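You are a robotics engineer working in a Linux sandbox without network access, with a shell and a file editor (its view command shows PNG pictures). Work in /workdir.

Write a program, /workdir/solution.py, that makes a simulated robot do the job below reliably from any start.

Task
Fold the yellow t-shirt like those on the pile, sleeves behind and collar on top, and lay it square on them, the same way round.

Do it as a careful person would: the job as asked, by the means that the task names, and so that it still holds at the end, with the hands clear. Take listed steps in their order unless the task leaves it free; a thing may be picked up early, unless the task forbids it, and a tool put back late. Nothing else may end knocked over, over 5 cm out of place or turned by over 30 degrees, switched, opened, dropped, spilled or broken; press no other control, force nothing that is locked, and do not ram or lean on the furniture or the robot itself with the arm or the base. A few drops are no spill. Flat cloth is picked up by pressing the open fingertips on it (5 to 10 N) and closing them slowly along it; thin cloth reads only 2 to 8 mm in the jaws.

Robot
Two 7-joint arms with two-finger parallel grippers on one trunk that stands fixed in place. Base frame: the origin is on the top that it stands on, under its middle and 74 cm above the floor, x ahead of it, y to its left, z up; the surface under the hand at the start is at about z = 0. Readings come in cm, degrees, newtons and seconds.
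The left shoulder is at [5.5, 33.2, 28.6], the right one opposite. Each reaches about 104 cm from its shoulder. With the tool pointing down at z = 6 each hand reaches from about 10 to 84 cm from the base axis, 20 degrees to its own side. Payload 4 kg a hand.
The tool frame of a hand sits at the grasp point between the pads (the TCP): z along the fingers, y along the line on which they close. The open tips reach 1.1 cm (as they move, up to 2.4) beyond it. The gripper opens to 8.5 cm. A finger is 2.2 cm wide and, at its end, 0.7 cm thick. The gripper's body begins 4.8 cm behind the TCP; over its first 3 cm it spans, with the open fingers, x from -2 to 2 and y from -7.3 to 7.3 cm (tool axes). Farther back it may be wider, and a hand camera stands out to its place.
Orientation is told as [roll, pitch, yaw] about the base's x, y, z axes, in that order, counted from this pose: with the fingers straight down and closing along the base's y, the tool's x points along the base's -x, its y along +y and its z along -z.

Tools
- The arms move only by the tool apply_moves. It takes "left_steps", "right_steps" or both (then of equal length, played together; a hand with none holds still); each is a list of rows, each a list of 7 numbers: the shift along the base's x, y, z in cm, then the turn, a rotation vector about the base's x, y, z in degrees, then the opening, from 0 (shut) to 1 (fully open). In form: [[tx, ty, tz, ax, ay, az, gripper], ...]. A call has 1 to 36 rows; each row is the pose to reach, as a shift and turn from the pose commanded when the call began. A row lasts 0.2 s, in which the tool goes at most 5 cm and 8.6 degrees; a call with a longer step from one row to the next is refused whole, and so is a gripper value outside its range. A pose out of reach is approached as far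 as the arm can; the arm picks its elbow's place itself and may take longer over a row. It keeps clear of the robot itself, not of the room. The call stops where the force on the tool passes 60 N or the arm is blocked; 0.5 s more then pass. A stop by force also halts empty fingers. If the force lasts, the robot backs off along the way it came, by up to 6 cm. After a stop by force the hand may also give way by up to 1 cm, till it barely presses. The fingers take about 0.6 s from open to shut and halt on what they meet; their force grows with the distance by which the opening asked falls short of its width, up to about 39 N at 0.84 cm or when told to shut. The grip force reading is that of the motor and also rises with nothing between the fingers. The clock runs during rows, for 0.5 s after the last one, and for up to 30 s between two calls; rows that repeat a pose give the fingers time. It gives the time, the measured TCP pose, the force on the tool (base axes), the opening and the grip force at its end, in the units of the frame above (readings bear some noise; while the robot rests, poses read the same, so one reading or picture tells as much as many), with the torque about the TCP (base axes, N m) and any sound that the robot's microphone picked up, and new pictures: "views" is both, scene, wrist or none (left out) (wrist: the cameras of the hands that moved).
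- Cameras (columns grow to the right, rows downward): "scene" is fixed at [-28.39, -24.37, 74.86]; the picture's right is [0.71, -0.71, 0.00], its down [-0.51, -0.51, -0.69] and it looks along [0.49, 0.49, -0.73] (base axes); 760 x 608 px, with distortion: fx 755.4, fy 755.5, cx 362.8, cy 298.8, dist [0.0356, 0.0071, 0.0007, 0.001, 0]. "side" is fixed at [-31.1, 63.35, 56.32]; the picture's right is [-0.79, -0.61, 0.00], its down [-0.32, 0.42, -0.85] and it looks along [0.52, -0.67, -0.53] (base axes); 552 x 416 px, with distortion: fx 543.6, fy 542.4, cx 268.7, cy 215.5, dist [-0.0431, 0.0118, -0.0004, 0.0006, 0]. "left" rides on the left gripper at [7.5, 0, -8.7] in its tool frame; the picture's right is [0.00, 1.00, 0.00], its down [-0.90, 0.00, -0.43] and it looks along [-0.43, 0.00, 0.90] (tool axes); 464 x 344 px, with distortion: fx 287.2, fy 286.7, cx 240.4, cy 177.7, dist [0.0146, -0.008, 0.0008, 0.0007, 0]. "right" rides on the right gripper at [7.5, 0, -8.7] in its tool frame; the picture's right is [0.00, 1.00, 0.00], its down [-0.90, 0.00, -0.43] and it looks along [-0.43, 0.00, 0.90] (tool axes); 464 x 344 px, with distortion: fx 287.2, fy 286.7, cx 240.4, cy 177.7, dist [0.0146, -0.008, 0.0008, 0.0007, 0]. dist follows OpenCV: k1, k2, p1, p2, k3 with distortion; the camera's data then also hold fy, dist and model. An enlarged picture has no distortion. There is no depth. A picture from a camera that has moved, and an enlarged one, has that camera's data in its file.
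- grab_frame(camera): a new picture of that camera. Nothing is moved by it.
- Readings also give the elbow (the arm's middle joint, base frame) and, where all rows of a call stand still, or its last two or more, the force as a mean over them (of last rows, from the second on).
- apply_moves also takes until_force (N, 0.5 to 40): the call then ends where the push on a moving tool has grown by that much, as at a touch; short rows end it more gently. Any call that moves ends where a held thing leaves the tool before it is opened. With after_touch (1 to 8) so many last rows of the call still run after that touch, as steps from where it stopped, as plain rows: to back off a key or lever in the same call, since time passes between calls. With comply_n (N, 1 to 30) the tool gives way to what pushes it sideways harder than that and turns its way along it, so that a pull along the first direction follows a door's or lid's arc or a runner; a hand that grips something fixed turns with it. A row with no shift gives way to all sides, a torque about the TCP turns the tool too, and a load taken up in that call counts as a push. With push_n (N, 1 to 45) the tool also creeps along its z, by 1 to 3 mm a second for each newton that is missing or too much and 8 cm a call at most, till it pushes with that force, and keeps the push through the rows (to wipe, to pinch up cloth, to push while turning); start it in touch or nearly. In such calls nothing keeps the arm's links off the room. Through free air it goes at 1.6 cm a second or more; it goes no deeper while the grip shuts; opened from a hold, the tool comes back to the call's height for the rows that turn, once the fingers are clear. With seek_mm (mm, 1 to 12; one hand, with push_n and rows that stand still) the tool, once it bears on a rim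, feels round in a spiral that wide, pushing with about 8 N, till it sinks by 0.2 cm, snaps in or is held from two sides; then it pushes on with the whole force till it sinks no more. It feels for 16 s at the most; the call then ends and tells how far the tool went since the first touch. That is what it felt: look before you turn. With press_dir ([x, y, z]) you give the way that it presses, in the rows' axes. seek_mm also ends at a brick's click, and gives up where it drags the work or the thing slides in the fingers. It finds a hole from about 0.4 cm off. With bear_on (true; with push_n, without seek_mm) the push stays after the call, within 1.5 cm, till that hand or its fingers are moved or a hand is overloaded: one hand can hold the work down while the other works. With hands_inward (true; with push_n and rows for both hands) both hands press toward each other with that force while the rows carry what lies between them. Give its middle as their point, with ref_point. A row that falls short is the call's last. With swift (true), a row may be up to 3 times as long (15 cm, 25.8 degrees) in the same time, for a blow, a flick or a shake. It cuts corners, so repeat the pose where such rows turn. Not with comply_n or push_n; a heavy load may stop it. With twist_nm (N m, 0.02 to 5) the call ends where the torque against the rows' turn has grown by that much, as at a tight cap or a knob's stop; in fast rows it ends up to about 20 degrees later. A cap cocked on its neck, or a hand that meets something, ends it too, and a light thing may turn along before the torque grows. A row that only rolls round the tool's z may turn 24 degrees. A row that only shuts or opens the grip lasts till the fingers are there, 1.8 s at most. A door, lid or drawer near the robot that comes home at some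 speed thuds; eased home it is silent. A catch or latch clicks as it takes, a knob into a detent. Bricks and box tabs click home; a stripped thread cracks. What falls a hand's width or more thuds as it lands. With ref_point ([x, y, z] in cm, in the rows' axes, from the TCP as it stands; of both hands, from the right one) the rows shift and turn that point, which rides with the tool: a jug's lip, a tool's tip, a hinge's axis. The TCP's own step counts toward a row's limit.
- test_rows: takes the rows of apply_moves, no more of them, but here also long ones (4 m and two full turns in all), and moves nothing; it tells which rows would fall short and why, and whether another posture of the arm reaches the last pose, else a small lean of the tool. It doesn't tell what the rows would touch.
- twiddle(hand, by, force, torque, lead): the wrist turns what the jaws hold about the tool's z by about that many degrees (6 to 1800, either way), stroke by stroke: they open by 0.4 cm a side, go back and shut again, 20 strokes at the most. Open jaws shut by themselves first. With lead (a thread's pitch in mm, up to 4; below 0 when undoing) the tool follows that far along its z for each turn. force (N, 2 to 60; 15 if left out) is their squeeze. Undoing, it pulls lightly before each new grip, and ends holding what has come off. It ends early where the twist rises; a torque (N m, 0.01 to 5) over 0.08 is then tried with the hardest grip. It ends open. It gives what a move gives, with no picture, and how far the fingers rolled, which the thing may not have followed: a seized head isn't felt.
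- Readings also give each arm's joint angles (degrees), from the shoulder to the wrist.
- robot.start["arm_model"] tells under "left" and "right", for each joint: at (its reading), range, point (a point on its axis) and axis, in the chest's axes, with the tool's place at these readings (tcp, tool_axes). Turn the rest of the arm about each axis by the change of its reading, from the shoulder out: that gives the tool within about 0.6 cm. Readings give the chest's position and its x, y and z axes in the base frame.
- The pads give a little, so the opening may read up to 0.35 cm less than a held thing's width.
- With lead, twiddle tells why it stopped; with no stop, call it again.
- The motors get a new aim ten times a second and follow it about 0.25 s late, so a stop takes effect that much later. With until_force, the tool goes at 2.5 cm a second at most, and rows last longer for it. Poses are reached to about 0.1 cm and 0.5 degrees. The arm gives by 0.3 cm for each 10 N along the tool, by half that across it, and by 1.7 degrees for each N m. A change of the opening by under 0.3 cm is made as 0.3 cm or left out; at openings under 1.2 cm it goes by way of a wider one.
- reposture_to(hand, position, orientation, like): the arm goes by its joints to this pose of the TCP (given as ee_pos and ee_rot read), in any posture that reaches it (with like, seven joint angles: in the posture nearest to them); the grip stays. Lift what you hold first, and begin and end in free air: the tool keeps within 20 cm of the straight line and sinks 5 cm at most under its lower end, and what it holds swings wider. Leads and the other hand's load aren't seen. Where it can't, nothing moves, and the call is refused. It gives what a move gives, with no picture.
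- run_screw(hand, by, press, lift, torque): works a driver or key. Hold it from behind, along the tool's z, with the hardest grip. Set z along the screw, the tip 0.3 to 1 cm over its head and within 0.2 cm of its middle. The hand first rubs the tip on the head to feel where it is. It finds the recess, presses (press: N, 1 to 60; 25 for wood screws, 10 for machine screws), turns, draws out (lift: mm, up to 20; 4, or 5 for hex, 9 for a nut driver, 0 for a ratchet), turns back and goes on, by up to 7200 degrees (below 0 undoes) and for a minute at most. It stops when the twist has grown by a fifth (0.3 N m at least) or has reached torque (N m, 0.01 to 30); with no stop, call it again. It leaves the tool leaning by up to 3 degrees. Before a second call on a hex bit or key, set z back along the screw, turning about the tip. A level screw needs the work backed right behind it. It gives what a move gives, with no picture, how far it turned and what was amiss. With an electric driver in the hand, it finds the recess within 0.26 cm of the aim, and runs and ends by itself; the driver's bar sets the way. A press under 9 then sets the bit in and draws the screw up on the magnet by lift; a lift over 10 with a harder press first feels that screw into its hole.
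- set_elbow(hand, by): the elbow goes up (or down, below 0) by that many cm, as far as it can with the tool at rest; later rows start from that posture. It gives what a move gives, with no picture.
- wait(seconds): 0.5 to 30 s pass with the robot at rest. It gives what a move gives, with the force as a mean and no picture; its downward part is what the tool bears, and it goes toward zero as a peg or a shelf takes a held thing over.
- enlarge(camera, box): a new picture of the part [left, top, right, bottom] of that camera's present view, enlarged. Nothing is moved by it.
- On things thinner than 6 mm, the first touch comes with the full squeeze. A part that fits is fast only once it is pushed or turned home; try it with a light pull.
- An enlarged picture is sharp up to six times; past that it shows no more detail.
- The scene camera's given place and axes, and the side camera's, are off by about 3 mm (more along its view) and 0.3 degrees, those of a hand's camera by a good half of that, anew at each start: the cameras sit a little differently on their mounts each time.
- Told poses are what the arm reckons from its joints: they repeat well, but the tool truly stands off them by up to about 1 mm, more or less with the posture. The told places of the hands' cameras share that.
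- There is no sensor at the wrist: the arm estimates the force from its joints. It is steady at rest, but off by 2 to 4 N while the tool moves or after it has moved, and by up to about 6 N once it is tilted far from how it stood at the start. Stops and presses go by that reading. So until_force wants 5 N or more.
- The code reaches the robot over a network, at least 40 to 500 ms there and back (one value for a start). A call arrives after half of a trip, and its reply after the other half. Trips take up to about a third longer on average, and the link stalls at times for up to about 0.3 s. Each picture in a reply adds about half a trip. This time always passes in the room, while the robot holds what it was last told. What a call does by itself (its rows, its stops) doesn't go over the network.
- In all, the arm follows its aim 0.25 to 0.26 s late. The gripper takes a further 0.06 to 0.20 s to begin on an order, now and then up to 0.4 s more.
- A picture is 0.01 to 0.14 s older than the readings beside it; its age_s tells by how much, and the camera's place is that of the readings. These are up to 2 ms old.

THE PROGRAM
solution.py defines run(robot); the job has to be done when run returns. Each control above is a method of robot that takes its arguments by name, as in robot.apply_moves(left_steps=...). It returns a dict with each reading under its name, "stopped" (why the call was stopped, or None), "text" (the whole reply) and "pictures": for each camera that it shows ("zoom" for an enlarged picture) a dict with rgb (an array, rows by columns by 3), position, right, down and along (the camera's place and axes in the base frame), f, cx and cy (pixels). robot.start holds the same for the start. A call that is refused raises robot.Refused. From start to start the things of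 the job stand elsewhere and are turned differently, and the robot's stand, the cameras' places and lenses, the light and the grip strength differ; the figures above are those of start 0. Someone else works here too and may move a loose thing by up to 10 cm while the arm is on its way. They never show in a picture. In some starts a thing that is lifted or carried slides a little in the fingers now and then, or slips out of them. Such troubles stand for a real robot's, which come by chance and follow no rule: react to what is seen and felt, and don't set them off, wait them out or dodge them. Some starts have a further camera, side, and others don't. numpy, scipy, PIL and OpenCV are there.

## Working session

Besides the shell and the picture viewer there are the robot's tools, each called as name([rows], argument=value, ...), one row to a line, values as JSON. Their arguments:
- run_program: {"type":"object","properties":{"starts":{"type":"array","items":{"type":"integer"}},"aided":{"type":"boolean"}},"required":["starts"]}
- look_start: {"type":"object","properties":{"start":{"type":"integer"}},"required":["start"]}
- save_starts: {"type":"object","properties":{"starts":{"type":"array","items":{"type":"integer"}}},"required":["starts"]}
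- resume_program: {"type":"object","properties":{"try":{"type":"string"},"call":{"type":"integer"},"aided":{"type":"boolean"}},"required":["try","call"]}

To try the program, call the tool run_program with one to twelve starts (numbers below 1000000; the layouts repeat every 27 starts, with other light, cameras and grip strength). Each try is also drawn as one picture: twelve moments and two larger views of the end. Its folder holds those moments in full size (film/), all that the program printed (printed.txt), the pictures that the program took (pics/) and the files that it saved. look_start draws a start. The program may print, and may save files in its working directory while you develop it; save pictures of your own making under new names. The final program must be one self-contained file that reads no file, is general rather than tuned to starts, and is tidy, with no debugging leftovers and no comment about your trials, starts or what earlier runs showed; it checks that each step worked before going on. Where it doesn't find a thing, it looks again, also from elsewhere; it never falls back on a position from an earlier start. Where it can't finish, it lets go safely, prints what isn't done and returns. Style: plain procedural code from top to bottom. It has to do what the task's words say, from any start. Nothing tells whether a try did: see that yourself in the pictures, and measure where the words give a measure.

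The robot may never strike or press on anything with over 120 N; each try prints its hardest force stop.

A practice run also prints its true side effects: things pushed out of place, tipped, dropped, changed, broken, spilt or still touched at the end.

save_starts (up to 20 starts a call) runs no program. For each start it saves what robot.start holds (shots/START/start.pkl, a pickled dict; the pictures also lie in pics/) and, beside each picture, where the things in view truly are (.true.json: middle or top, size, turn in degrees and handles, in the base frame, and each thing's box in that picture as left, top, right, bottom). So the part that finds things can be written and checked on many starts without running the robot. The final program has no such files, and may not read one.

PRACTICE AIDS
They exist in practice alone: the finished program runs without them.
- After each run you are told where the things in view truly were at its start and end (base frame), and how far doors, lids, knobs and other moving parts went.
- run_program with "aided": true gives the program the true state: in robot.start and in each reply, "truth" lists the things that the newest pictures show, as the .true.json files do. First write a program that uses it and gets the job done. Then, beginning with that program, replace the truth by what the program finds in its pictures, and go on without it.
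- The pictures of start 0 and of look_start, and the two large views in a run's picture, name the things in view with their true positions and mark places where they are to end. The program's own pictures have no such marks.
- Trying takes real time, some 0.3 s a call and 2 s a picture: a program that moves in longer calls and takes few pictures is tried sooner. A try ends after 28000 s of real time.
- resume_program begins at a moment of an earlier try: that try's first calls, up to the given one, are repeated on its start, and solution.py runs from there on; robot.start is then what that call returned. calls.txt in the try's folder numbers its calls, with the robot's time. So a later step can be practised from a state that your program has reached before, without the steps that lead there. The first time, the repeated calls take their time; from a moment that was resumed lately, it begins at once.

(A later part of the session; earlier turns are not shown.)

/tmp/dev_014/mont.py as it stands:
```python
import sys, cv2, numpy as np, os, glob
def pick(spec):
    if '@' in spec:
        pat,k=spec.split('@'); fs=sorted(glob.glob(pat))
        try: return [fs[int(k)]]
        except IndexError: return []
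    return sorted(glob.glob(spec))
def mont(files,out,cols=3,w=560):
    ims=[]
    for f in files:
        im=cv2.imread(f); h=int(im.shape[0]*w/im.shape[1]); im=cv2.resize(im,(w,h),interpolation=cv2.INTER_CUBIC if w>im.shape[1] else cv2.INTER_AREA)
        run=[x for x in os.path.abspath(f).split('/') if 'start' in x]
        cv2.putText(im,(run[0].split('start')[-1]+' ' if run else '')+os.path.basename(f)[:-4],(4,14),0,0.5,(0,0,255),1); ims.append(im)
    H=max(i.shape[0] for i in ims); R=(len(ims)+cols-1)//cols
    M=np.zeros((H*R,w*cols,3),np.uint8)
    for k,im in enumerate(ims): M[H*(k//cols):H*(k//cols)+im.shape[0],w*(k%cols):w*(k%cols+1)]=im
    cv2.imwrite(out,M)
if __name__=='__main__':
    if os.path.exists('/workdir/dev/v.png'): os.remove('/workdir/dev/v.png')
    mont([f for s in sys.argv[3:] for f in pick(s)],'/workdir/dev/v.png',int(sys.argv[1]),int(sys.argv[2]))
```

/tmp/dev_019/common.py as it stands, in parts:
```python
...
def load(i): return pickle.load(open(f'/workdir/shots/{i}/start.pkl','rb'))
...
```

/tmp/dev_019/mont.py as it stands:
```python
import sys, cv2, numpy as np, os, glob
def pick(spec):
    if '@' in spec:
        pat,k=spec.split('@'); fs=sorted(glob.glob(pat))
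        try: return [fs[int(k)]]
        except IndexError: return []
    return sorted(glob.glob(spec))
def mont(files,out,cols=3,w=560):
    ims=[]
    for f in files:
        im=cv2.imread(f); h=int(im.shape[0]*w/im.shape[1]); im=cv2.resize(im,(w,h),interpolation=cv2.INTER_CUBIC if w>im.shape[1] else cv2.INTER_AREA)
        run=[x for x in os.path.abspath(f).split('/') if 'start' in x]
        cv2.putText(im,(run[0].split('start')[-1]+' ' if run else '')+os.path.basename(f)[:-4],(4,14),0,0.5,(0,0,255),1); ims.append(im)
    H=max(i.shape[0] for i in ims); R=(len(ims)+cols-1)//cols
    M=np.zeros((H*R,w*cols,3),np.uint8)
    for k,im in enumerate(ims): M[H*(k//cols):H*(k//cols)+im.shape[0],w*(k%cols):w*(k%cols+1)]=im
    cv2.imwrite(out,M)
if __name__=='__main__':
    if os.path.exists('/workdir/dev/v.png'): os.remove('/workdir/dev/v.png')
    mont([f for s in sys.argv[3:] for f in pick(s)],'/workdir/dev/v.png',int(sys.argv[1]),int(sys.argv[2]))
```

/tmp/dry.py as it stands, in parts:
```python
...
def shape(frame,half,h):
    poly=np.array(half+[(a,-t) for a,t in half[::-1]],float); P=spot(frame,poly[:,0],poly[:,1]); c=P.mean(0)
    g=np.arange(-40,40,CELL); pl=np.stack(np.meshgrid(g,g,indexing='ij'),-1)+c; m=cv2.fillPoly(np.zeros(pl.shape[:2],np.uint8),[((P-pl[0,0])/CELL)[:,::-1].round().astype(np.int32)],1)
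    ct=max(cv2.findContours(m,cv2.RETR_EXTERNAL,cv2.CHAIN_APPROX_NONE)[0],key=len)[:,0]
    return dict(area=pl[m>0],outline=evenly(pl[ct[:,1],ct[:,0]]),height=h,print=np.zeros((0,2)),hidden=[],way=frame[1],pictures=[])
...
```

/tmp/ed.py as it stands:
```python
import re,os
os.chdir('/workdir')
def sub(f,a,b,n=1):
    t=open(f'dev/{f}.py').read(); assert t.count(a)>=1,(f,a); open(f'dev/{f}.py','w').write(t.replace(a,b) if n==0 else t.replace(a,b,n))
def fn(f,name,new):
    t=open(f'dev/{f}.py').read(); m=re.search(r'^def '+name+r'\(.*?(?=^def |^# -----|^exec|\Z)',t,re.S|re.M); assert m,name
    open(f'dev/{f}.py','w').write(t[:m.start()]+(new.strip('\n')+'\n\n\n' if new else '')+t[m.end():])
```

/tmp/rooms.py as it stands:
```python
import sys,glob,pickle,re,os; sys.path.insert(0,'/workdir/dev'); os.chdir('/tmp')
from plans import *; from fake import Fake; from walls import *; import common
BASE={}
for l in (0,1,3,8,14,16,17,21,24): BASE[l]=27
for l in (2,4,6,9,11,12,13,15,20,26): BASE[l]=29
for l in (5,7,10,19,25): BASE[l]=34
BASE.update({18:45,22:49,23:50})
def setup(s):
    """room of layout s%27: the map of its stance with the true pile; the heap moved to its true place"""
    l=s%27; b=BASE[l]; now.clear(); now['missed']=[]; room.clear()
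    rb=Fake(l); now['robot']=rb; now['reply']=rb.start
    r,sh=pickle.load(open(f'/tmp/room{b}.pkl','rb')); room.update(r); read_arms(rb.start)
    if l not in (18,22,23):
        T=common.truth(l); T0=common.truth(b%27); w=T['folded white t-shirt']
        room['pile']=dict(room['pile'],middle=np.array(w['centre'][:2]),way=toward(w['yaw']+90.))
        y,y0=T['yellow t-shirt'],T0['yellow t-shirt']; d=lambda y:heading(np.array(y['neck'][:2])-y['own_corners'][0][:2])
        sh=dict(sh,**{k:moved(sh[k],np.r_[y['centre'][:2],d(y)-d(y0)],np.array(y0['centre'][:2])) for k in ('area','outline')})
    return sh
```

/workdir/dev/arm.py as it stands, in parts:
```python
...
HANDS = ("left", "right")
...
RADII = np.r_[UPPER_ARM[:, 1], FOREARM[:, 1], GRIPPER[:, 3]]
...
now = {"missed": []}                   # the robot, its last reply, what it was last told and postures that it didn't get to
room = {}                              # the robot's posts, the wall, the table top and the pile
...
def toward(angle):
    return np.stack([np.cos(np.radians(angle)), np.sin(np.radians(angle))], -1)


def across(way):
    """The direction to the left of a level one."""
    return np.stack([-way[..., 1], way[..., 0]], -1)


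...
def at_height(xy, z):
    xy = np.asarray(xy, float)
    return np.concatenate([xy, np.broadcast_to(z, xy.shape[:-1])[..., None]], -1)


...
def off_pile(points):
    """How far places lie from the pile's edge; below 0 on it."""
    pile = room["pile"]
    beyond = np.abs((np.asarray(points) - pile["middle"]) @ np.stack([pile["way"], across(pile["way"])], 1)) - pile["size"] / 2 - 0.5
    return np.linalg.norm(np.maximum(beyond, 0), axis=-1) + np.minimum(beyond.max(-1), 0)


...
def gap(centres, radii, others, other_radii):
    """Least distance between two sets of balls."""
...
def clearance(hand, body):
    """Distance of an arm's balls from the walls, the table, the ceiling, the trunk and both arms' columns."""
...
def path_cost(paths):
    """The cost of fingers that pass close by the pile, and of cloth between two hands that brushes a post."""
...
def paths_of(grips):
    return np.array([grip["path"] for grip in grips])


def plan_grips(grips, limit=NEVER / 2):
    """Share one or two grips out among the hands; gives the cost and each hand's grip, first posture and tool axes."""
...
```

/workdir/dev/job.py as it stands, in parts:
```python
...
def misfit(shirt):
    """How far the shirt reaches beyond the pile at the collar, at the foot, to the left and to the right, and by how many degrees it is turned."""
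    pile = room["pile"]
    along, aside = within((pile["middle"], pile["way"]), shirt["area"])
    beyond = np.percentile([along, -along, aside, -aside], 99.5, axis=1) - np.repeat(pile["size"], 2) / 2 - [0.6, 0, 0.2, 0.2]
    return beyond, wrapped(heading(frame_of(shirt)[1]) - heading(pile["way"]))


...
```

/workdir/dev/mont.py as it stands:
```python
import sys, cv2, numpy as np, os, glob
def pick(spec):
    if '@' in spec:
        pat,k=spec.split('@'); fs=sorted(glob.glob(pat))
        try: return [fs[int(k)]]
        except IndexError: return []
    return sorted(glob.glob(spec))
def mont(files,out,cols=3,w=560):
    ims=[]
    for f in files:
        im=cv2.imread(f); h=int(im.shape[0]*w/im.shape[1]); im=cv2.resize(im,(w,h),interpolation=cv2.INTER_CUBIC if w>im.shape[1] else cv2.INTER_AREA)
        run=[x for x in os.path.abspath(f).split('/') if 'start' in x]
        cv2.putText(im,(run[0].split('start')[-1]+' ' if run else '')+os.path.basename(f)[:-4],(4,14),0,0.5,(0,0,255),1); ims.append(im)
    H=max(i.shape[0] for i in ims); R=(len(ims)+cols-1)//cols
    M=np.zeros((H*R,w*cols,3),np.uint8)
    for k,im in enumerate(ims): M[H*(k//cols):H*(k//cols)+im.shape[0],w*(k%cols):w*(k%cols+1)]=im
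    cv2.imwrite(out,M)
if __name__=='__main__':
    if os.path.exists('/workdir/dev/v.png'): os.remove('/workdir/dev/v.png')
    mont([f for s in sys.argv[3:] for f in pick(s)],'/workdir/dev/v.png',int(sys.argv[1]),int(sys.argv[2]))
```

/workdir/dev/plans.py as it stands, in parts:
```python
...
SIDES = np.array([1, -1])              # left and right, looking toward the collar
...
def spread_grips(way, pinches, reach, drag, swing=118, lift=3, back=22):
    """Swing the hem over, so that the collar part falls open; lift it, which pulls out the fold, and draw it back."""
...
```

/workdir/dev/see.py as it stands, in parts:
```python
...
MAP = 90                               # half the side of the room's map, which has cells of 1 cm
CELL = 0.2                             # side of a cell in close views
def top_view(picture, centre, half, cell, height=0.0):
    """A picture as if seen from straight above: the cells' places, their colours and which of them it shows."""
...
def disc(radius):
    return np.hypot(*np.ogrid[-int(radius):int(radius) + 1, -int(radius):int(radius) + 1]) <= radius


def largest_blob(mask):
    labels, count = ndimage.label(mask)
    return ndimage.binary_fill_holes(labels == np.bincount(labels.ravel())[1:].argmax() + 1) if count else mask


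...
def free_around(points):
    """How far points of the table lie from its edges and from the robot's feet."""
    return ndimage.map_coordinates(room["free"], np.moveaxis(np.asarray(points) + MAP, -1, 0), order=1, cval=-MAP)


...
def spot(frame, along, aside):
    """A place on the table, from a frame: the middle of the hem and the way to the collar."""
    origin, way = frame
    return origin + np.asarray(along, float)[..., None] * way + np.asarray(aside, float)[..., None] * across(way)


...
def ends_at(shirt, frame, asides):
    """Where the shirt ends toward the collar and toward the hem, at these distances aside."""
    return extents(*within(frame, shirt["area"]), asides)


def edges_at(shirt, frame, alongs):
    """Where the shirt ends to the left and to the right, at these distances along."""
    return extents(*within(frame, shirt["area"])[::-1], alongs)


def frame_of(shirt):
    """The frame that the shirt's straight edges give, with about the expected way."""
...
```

View /workdir/dev/v.png

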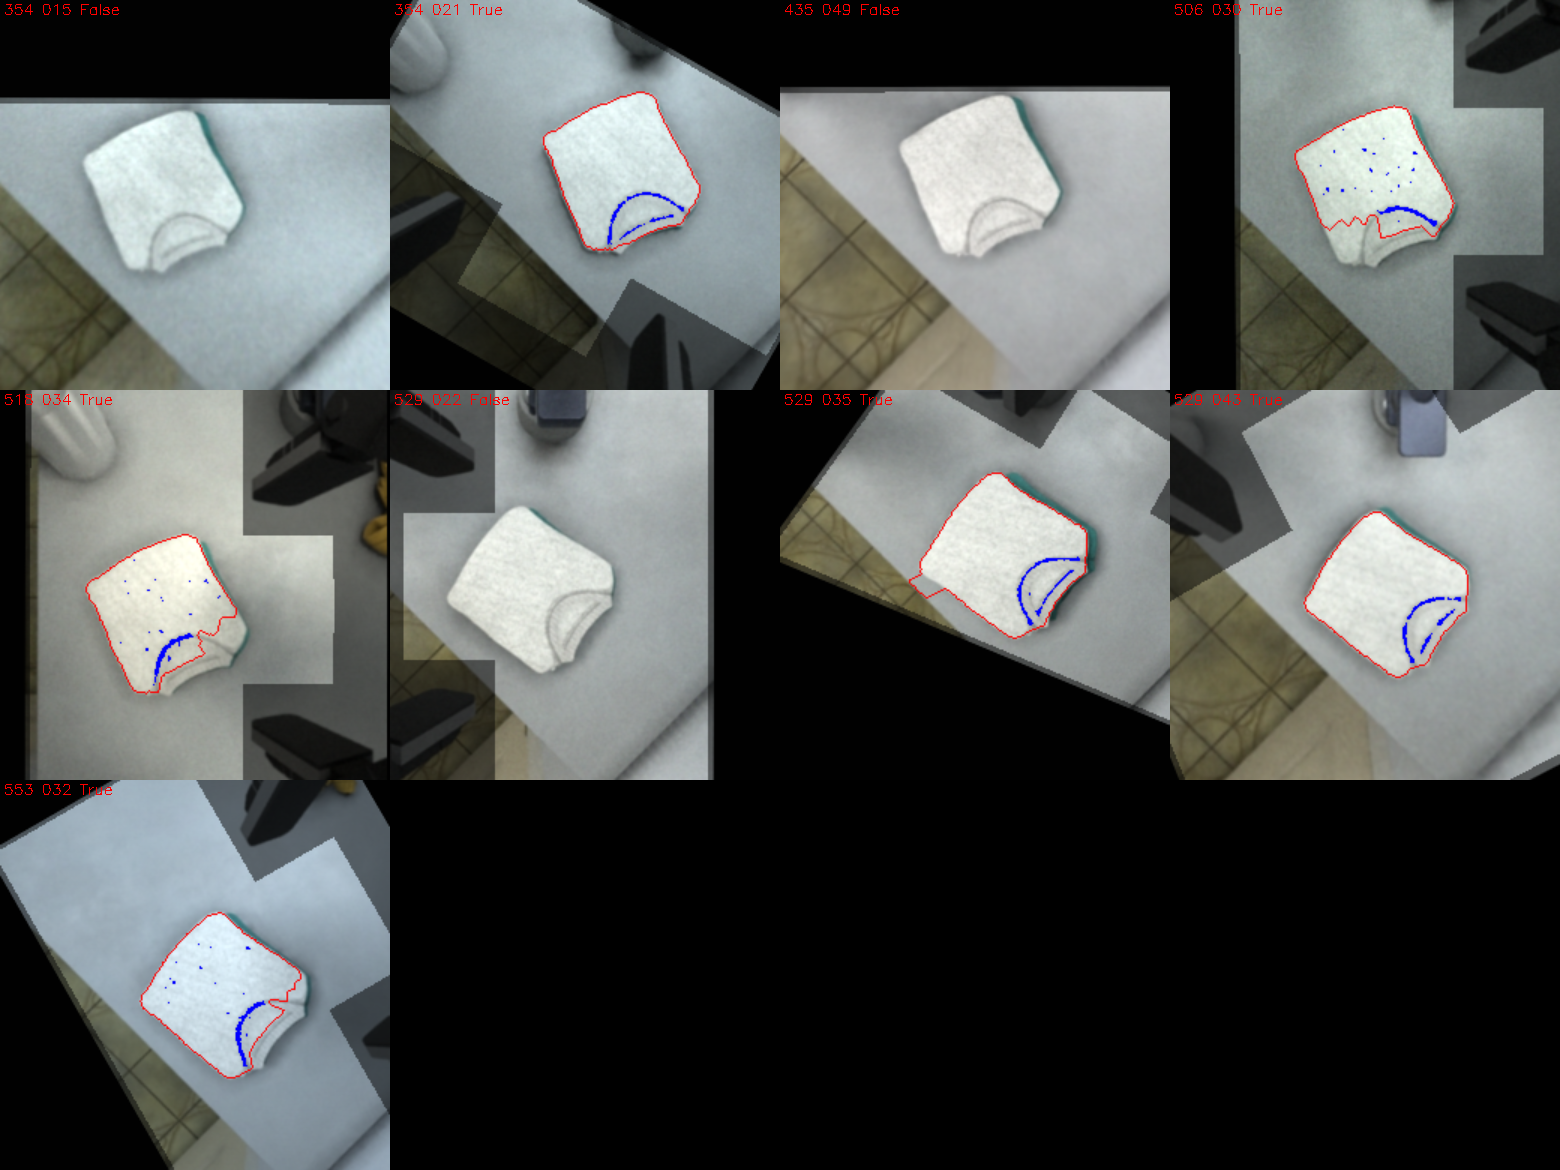

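```bash
cd /workdir; export OMP_NUM_THREADS=1 OPENBLAS_NUM_THREADS=1; python - <<'E'
import sys; sys.path.insert(0,'/tmp')
from ed import *
fn('see','pile_outline','''
def pile_outline(picture, centre, height):
    """Middle, collar direction and size of the light top of the pile, or None if it doesn't show whole."""
    places, colours, shown = top_view(picture, centre, 28, CELL, height)
    level = np.log(np.minimum(colours.sum(-1), 3.6 * colours[..., 2])).astype(np.float32)        # yellow counts as dark
    seamless = cv2.morphologyEx(level, cv2.MORPH_CLOSE, disc(4).astype(np.uint8))
    near = shown & (np.linalg.norm(places - centre, axis=-1) < 13)
    if near.sum() * CELL ** 2 < 300:
        return None
    white = np.percentile(seamless[near], 80)
    core = largest_blob(ndimage.binary_opening(shown & (seamless > white - 0.12), disc(8)))
    if not 150 < core.sum() * CELL ** 2 < 600:
        return None
    middle, ways, outs = places[core].mean(0), toward(np.arange(360)), np.arange(5, 14, 0.1)
    for _ in range(2):                 # the sides are four lines, square to each other, at which the brightness falls
        lines = middle + outs[:, None, None, None] * ways + np.arange(-6, 6.1, 0.5)[:, None, None] * across(ways)
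        bright, seen = (ndimage.map_coordinates(chart, np.moveaxis(lines - places[0, 0], -1, 0) / CELL, order=1).mean(1)
                        for chart in (np.maximum(seamless, white - 0.45), shown.astype(float)))
        fall = -ndimage.gaussian_filter1d(bright, 2, axis=0, order=1) * (seen > 0.8)
        sides = ndimage.uniform_filter1d(fall.max(0).reshape(4, 90).sum(0), 3, mode="wrap").argmax() + np.arange(0, 360, 90)
        reach = outs[fall.argmax(0)[sides]]
        middle = middle + reach @ ways[sides] / 2
    inside = np.abs((places - middle) @ ways[sides].T).max(-1) < reach.mean() - 1
    seams = inside & (seamless - level > np.percentile((seamless - level)[inside], 97))
    collar = ways[sides] @ (np.median(places[seams], axis=0) - middle)
    way, size = ways[sides[collar.argmax()]], np.roll(reach[:2] + reach[2:], collar.argmax())
    now['dbg'] = (inside, seams, fall.max(0)[np.roll(sides, -collar.argmax())], collar.max())  # DEBUG
    if collar.max() < 3 or fall.max(0)[sides].min() < 0.004:
        return None
    return {"middle": middle, "way": way, "size": size, "height": height}
''')
E
sed -i 's/    if np.abs(R\[-1\]\[:2\]).max()>0.9.*/    print(s,f,R[-1].round(1),now["dbg"][2].round(3),round(now["dbg"][3],1))/' /tmp/p2.py; time python /tmp/p2.py
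```

```text
325 040_left.png [-0.3 -0.2  2.  17.9 16.7] [0.026 0.053 0.047 0.031] 4.8
329 039_left.png [-0.1 -0.3  2.  18.2 17. ] [0.029 0.058 0.045 0.031] 5.8
329 051_left.png [-0.4 -0.4  2.  18.3 17. ] [0.029 0.053 0.047 0.035] 5.2
338 037_left.png [-0.5 -0.3  2.  18.2 16.8] [0.029 0.049 0.045 0.033] 5.0
354 015_right.png [-0.2 -0.   2.  18.3 16.9] [0.027 0.054 0.05  0.033] 5.5
354 021_right.png [-0.1 -0.2 -2.  18.1 16.3] [0.027 0.025 0.039 0.055] 4.8
355 021_left.png [-0.7 -0.1 -1.  18.2 16.4] [0.035 0.031 0.042 0.05 ] 5.0
361 056_left.png [-0.3 -0.3  1.  18.2 16.8] [0.024 0.052 0.042 0.033] 5.6
368 030_left.png [-0.5 -0.1  1.  18.  16.6] [0.032 0.041 0.049 0.042] 4.9
377 033_left.png [-0.4 -0.   2.  18.  16.8] [0.028 0.052 0.047 0.035] 5.2
378 046_right.png [-0.4 -0.1 -2.  18.2 16.3] [0.032 0.022 0.044 0.065] 4.6
382 058_left.png [-0.5 -0.7  1.  18.  16.5] [0.033 0.036 0.04  0.038] 5.0
383 057_left.png [-0.1 -0.6  3.  18.1 17.1] [0.029 0.062 0.041 0.027] 5.6
412 055_left.png [-0.1  0.   2.  18.2 16.9] [0.024 0.054 0.048 0.034] 5.5
418 043_right.png [-0.1 -0.5  2.  18.1 16.8] [0.028 0.049 0.034 0.039] 5.3
435 049_right.png [-0.9 -0.4  3.  18.2 17. ] [0.029 0.061 0.053 0.03 ] 5.7
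442 043_left.png [-0.3 -0.3  1.  18.2 16.8] [0.022 0.047 0.044 0.033] 5.4
447 032_left.png [-0.3 -0.3  2.  18.2 16.8] [0.027 0.055 0.049 0.033] 5.7
467 042_right.png [-0.3 -0.2  3.  18.3 16.7] [0.028 0.048 0.041 0.03 ] 5.1
478 031_left.png [-0.2 -0.1 -1.  18.4 16.4] [0.026 0.026 0.045 0.048] 5.1
500 049_right.png [-0.7  0.   2.  18.1 16.9] [0.024 0.063 0.049 0.032] 5.5
506 030_right.png [-0.6 -0.3  2.  18.  16.7] [0.019 0.057 0.05  0.028] 4.8
511 033_left.png [-0.1  0.   3.  18.  16.9] [0.026 0.06  0.043 0.028] 5.4
517 032_left.png [-0.4 -0.3  2.  18.2 16.7] [0.023 0.045 0.043 0.032] 5.4
518 034_left.png [-0.6 -0.5 -1.  18.  16.4] [0.018 0.035 0.04  0.046] 4.8
529 022_right.png [-0.8 -0.1  2.  18.3 16.8] [0.03  0.053 0.051 0.04 ] 5.2
529 035_right.png [-0.4 -0.1  2.  18.1 17. ] [0.025 0.053 0.051 0.034] 5.6
529 043_right.png [-0.6  0.1  1.  18.3 16.8] [0.022 0.05  0.057 0.044] 5.2
547 034_left.png [-0.1  0.   3.  18.1 16.9] [0.03  0.064 0.045 0.028] 5.6
553 032_left.png [-0.5 -0.4  2.  18.1 16.8] [0.024 0.049 0.044 0.033] 4.9
557 042_left.png [-0.3 -0.9  2.  18.  16.6] [0.032 0.047 0.051 0.039] 5.2
577 040_left.png [-0.3 -0.4  0.  18.  16.5] [0.022 0.041 0.041 0.035] 5.5
582 059_left.png [-0.2 -0.4 -1.  18.  16.4] [0.032 0.032 0.042 0.047] 4.8
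588 041_left.png [-0.1 -0.1  3.  17.9 16.6] [0.036 0.056 0.05  0.031] 4.9
34 34 [-0.37 -0.24  1.38 18.13 16.72] [0.22 0.22 1.44 0.12 0.22]
real	0m4.874s
user	0m4.519s
sys	0m0.352s
```

```bash
cd /workdir; export OMP_NUM_THREADS=1 OPENBLAS_NUM_THREADS=1; python - <<'E'
import sys; sys.path.insert(0,'/tmp')
from ed import *
sub('see','''    return {"middle": middle, "way": way, "size": size, "height": height}''','''    return {"middle": middle + 0.35 * way, "way": way, "size": size + (1.6, 1.1)}        # rounded edges and the collar's tips lie beyond the lines''')
sub('arm','- pile["size"] / 2 - 0.5','- pile["size"] / 2 - 0.1')
sub('job',' / 2 - [0.6, 0, 0.2, 0.2]',' / 2')
E
cat > /tmp/s1.py <<'E'
from rooms import *
for d in sorted(glob.glob('/workdir/runs/021_start*')):
    s=int(d.split('start')[-1]); k=4 if s==500 else 3
    if not os.path.exists(d+f'/state0{k}.pkl'): continue
    setup(s); tag,sh,rm,Y,more=pickle.load(open(d+f'/state0{k}.pkl','rb')); room.update(rm)
    frame=frame_of(sh); corners = np.median(edges_at(sh, frame, np.arange(2, 6)), axis=0); reach = np.median(ends_at(sh, frame, np.arange(-12, 13, 2))[:, 0]); out=[]
    for swing in (104,118,132):
        r=[]
        for inset in (2,4.5):
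            pinches = spot(frame, ends_at(sh, frame, corners - inset * SIDES)[:, 1] + 0.6, corners - inset * SIDES)
            g=spread_grips(frame[1], pinches, reach, 7, swing, 2, 26); c,pl=plan_grips(g); r.append(round(c))
            if pl and inset==2:
                b=[p['bodies'] for p in pl.values()]; r.append(('cl',[clearance(h,p['bodies']).min().round(1) for h,p in pl.items()],'ap',gap(b[0],RADII,b[1],RADII).min().round(1),'pc',round(float(path_cost(paths_of(g))))))
        out.append((swing,r))
    print(s,s%27,str(out).replace('np.float64',''))
E
cd /tmp; python s1.py
```

```text
500 14 [(104, [10, ('cl', [(6.2), (2.1)], 'ap', (3.1), 'pc', 0), 9]), (118, [41, ('cl', [(6.3), (0.4)], 'ap', (1.3), 'pc', 9), 37]), (132, [1000, 1000])]
506 20 [(104, [32, ('cl', [(3.3), (1.7)], 'ap', (5.8), 'pc', 16), 17]), (118, [1000, 1000]), (132, [1000, 1000])]
511 25 [(104, [3, ('cl', [(5.8), (3.0)], 'ap', (6.9), 'pc', 0), 4]), (118, [16, ('cl', [(3.6), (0.9)], 'ap', (12.1), 'pc', 0), 8]), (132, [61, ('cl', [(0.0), (1.0)], 'ap', (3.0), 'pc', 10), 30])]
517 4 [(104, [28, ('cl', [(1.7), (1.6)], 'ap', (2.0), 'pc', 8), 11]), (118, [1000, 1000]), (132, [1000, 1000])]
518 5 [(104, [10, ('cl', [(4.7), (2.0)], 'ap', (7.7), 'pc', 0), 5]), (118, [1000, 22]), (132, [1000, 1000])]
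547 7 [(104, [4, ('cl', [(3.6), (2.4)], 'ap', (5.6), 'pc', 0), 4]), (118, [22, ('cl', [(4.3), (1.1)], 'ap', (2.9), 'pc', 0), 12]), (132, [39, ('cl', [(2.1), (0.9)], 'ap', (0.9), 'pc', 1), 12])]
553 13 [(104, [5, ('cl', [(3.5), (3.3)], 'ap', (8.2), 'pc', 0), 6]), (118, [42, ('cl', [(1.7), (0.2)], 'ap', (4.2), 'pc', 0), 30]), (132, [1000, 1000])]
557 17 [(104, [19, ('cl', [(4.4), (1.6)], 'ap', (1.3), 'pc', 0), 11]), (118, [19, ('cl', [(6.2), (2.0)], 'ap', (3.7), 'pc', 0), 13]), (132, [20, ('cl', [(5.1), (1.2)], 'ap', (2.9), 'pc', 2), 11])]
577 10 [(104, [6, ('cl', [(4.7), (2.0)], 'ap', (6.6), 'pc', 0), 6]), (118, [18, ('cl', [(4.7), (0.9)], 'ap', (3.4), 'pc', 0), 33]), (132, [1000, 1000])]
582 15 [(104, [13, ('cl', [(2.8), (2.1)], 'ap', (6.4), 'pc', 7), 6]), (118, [1000, 30]), (132, [1000, 1000])]
588 21 [(104, [9, ('cl', [(3.6), (2.4)], 'ap', (3.7), 'pc', 0), 9]), (118, [42, ('cl', [(5.5), (0.2)], 'ap', (1.3), 'pc', 9), 15]), (132, [1000, 40])]
```

```bash
cd /workdir; export OMP_NUM_THREADS=1 OPENBLAS_NUM_THREADS=1; cat > /tmp/m1.py <<'E'
from rooms import *
TT=[(0,13.8),(21,14.5),(22,19),(29,22.5),(34,12),(38.5,5),(37,0.1)]; TT=np.array(TT+[(a,-t) for a,t in TT[::-1]])
o=[]; K=3
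for s in map(int,sys.argv[1:]):
    sh=setup(s); now['left']['reach'],now['right']['reach']=pickle.load(open(f'/tmp/reach{BASE[s%27]}.pkl','rb'))
    g=np.arange(70,-70,-1/K); P=np.stack(np.meshgrid(g,g,indexing='ij'),-1); v=np.zeros(P.shape[:2]+(3,),np.uint8); v[free_around(P)>0]=110
    c=np.moveaxis((at_height(P,0)+(MAP,MAP,0))/(3,3,15),-1,0); L,R=[ndimage.map_coordinates(now[h]['reach'],c,order=1,mode='nearest')<8 for h in HANDS]
    v[...,0]+=(70*L).astype(np.uint8); v[...,2]+=(70*R).astype(np.uint8); v[off_pile(P)<0]=255
    to=lambda q:((70-np.asarray(q)[...,::-1])*K).astype(np.int32)
    for x,y,z,r in room['posts']: cv2.circle(v,tuple(to((x,y)).tolist()),int(r*K),(0,0,0) if z<25 else (0,255,255),1)
    n,d=room['walls']; n=n[0]; cv2.line(v,tuple(to(n*d+200*across(n)).tolist()),tuple(to(n*d-200*across(n)).tolist()),(0,255,0),1)
    p=room['pile']; cv2.line(v,tuple(to(p['middle']).tolist()),tuple(to(p['middle']+10*p['way']).tolist()),(255,0,0),2)
    f=f'/workdir/frames/fr{s%27}.pkl'
    if os.path.exists(f): cv2.polylines(v,[to(spot(pickle.load(open(f,'rb')),TT[:,0],TT[:,1]))],True,(255,255,0),1)
    cv2.polylines(v,[to(sh['outline'])],True,(255,160,0),1)
    cv2.putText(v,str(s),(3,14),0,0.5,(255,255,255),1); o.append(v)
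while len(o)%4: o.append(0*o[0])
cv2.imwrite('/workdir/dev/v.png',np.vstack([np.hstack(o[k:k+4]) for k in range(0,len(o),4)])[...,::-1])
E
cd /tmp; python m1.py 2 6 11 12 26 4 13 20 18 22 23 0
```

```text
(no output)
```

View /workdir/dev/v.png

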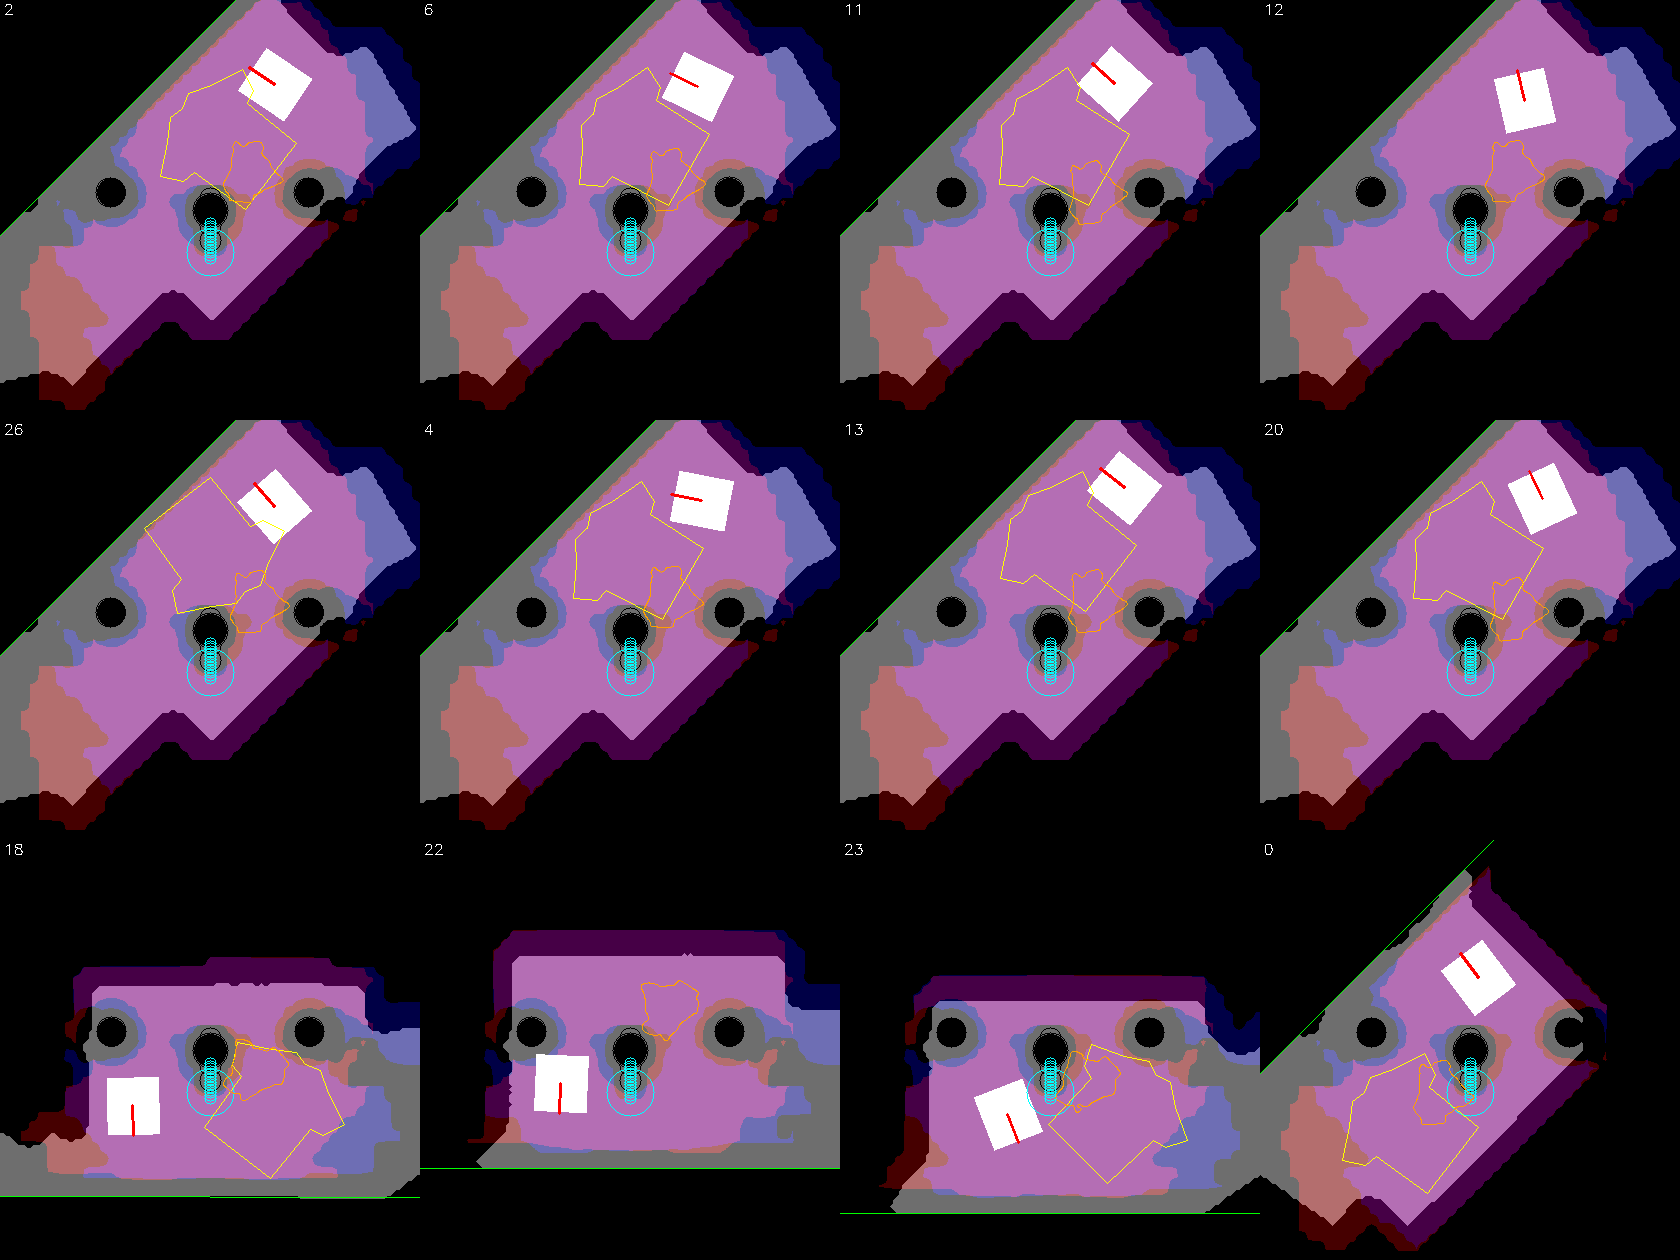

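```bash
cd /workdir; export OMP_NUM_THREADS=1 OPENBLAS_NUM_THREADS=1; cat > /tmp/m2.py <<'E'
from rooms import *
o=[]; K=2.4
for d in sorted(glob.glob('/workdir/runs/'+sys.argv[1]+'_start*'),key=lambda d:BASE[int(d.split('start')[-1])%27]):
    s=int(d.split('start')[-1])
    if not os.path.exists(d+'/state01.pkl') or BASE[s%27] not in eval(sys.argv[2]): continue
    tag,sh,rm,Y,more=pickle.load(open(d+'/state01.pkl','rb')); room.update(rm)
    g=np.arange(70,-70,-1/K); P=np.stack(np.meshgrid(g,g,indexing='ij'),-1); v=np.zeros(P.shape[:2]+(3,),np.uint8); v[free_around(P)>0]=110
    v[off_pile(P)<0]=255
    to=lambda q:((70-np.asarray(q)[...,::-1])*K).astype(np.int32)
    n,dd=room['walls']; n=n[0]
    for e,c in ((0,(0,255,0)),(70,(255,0,0))): cv2.line(v,tuple(to(n*(dd-e)+200*across(n)).tolist()),tuple(to(n*(dd-e)-200*across(n)).tolist()),c,1)
    cv2.polylines(v,[to(sh['outline'])],True,(255,160,0),1)
    cv2.putText(v,f'{s} {s%27} {dd[0]}',(3,14),0,0.5,(255,255,255),1); o.append(v)
while len(o)%5: o.append(0*o[0])
cv2.imwrite('/workdir/dev/v.png',np.vstack([np.hstack(o[k:k+5]) for k in range(0,len(o),5)])[...,::-1])
E
cd /tmp; python m2.py '0[12][019]' '(27,29,45,49,50)'
```

```text
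(no output)
```

View /workdir/dev/v.png

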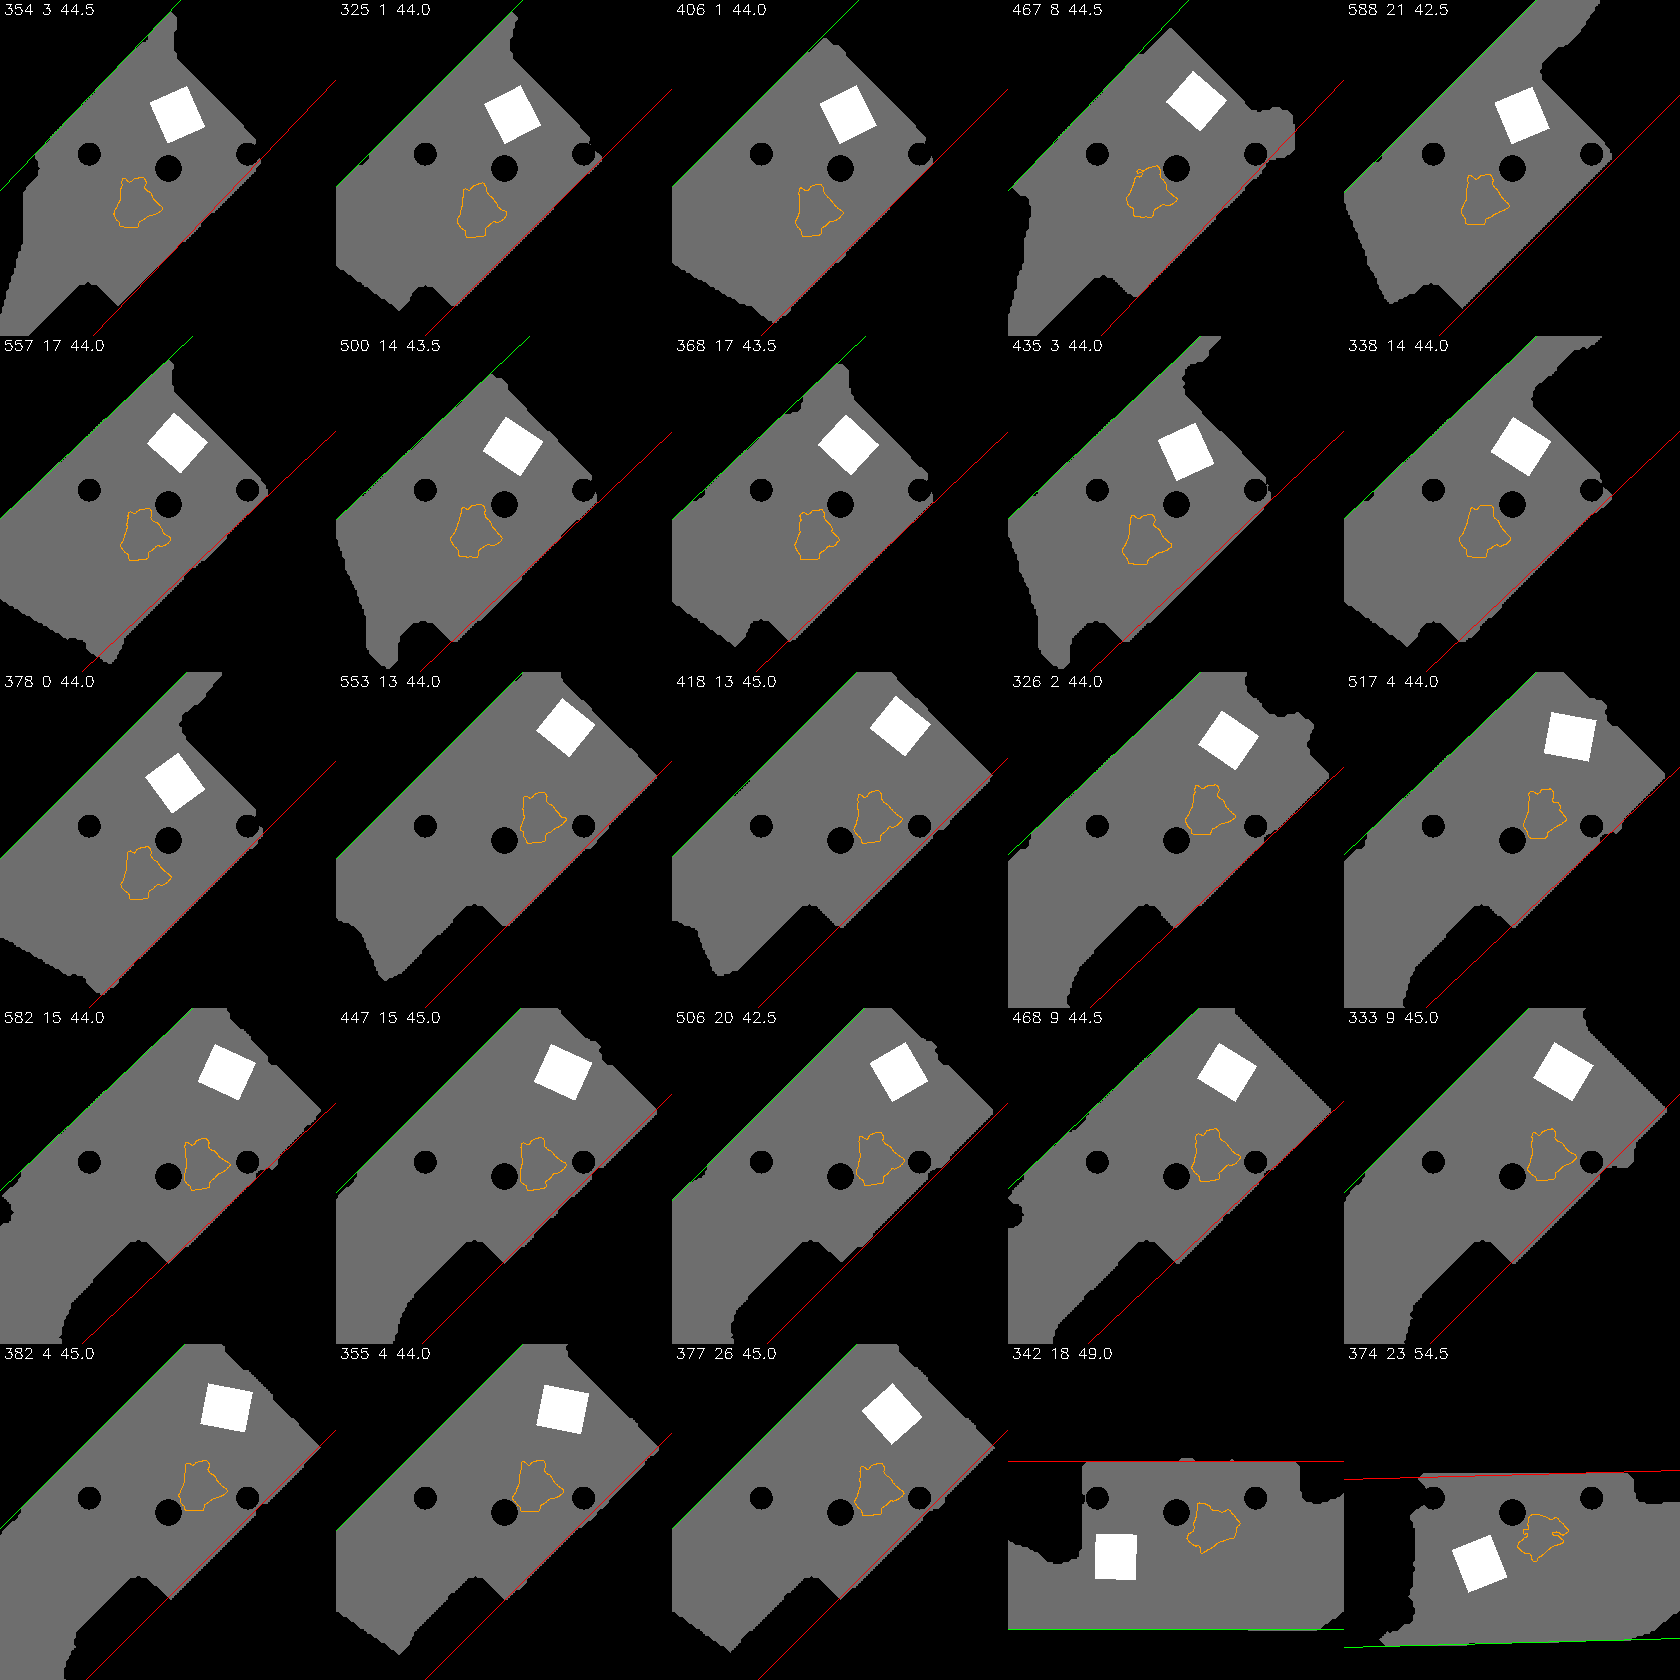

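```bash
cd /workdir; ls shots/2/pics shots/22/pics shots/12/pics | grep png; python dev/mont.py 2 760 'shots/12/pics/000_scene.png' 'shots/12/pics/000_side.png' 'shots/22/pics/000_scene.png' 'shots/22/pics/000_side.png' 'runs/021_start506/film/*@5' 'runs/021_start506/pics/*_right.png@2'
```

```text
000_left.png
000_right.png
000_scene.png
000_side.png
000_left.png
000_right.png
000_scene.png
000_side.png
000_left.png
000_right.png
000_scene.png
000_side.png
```

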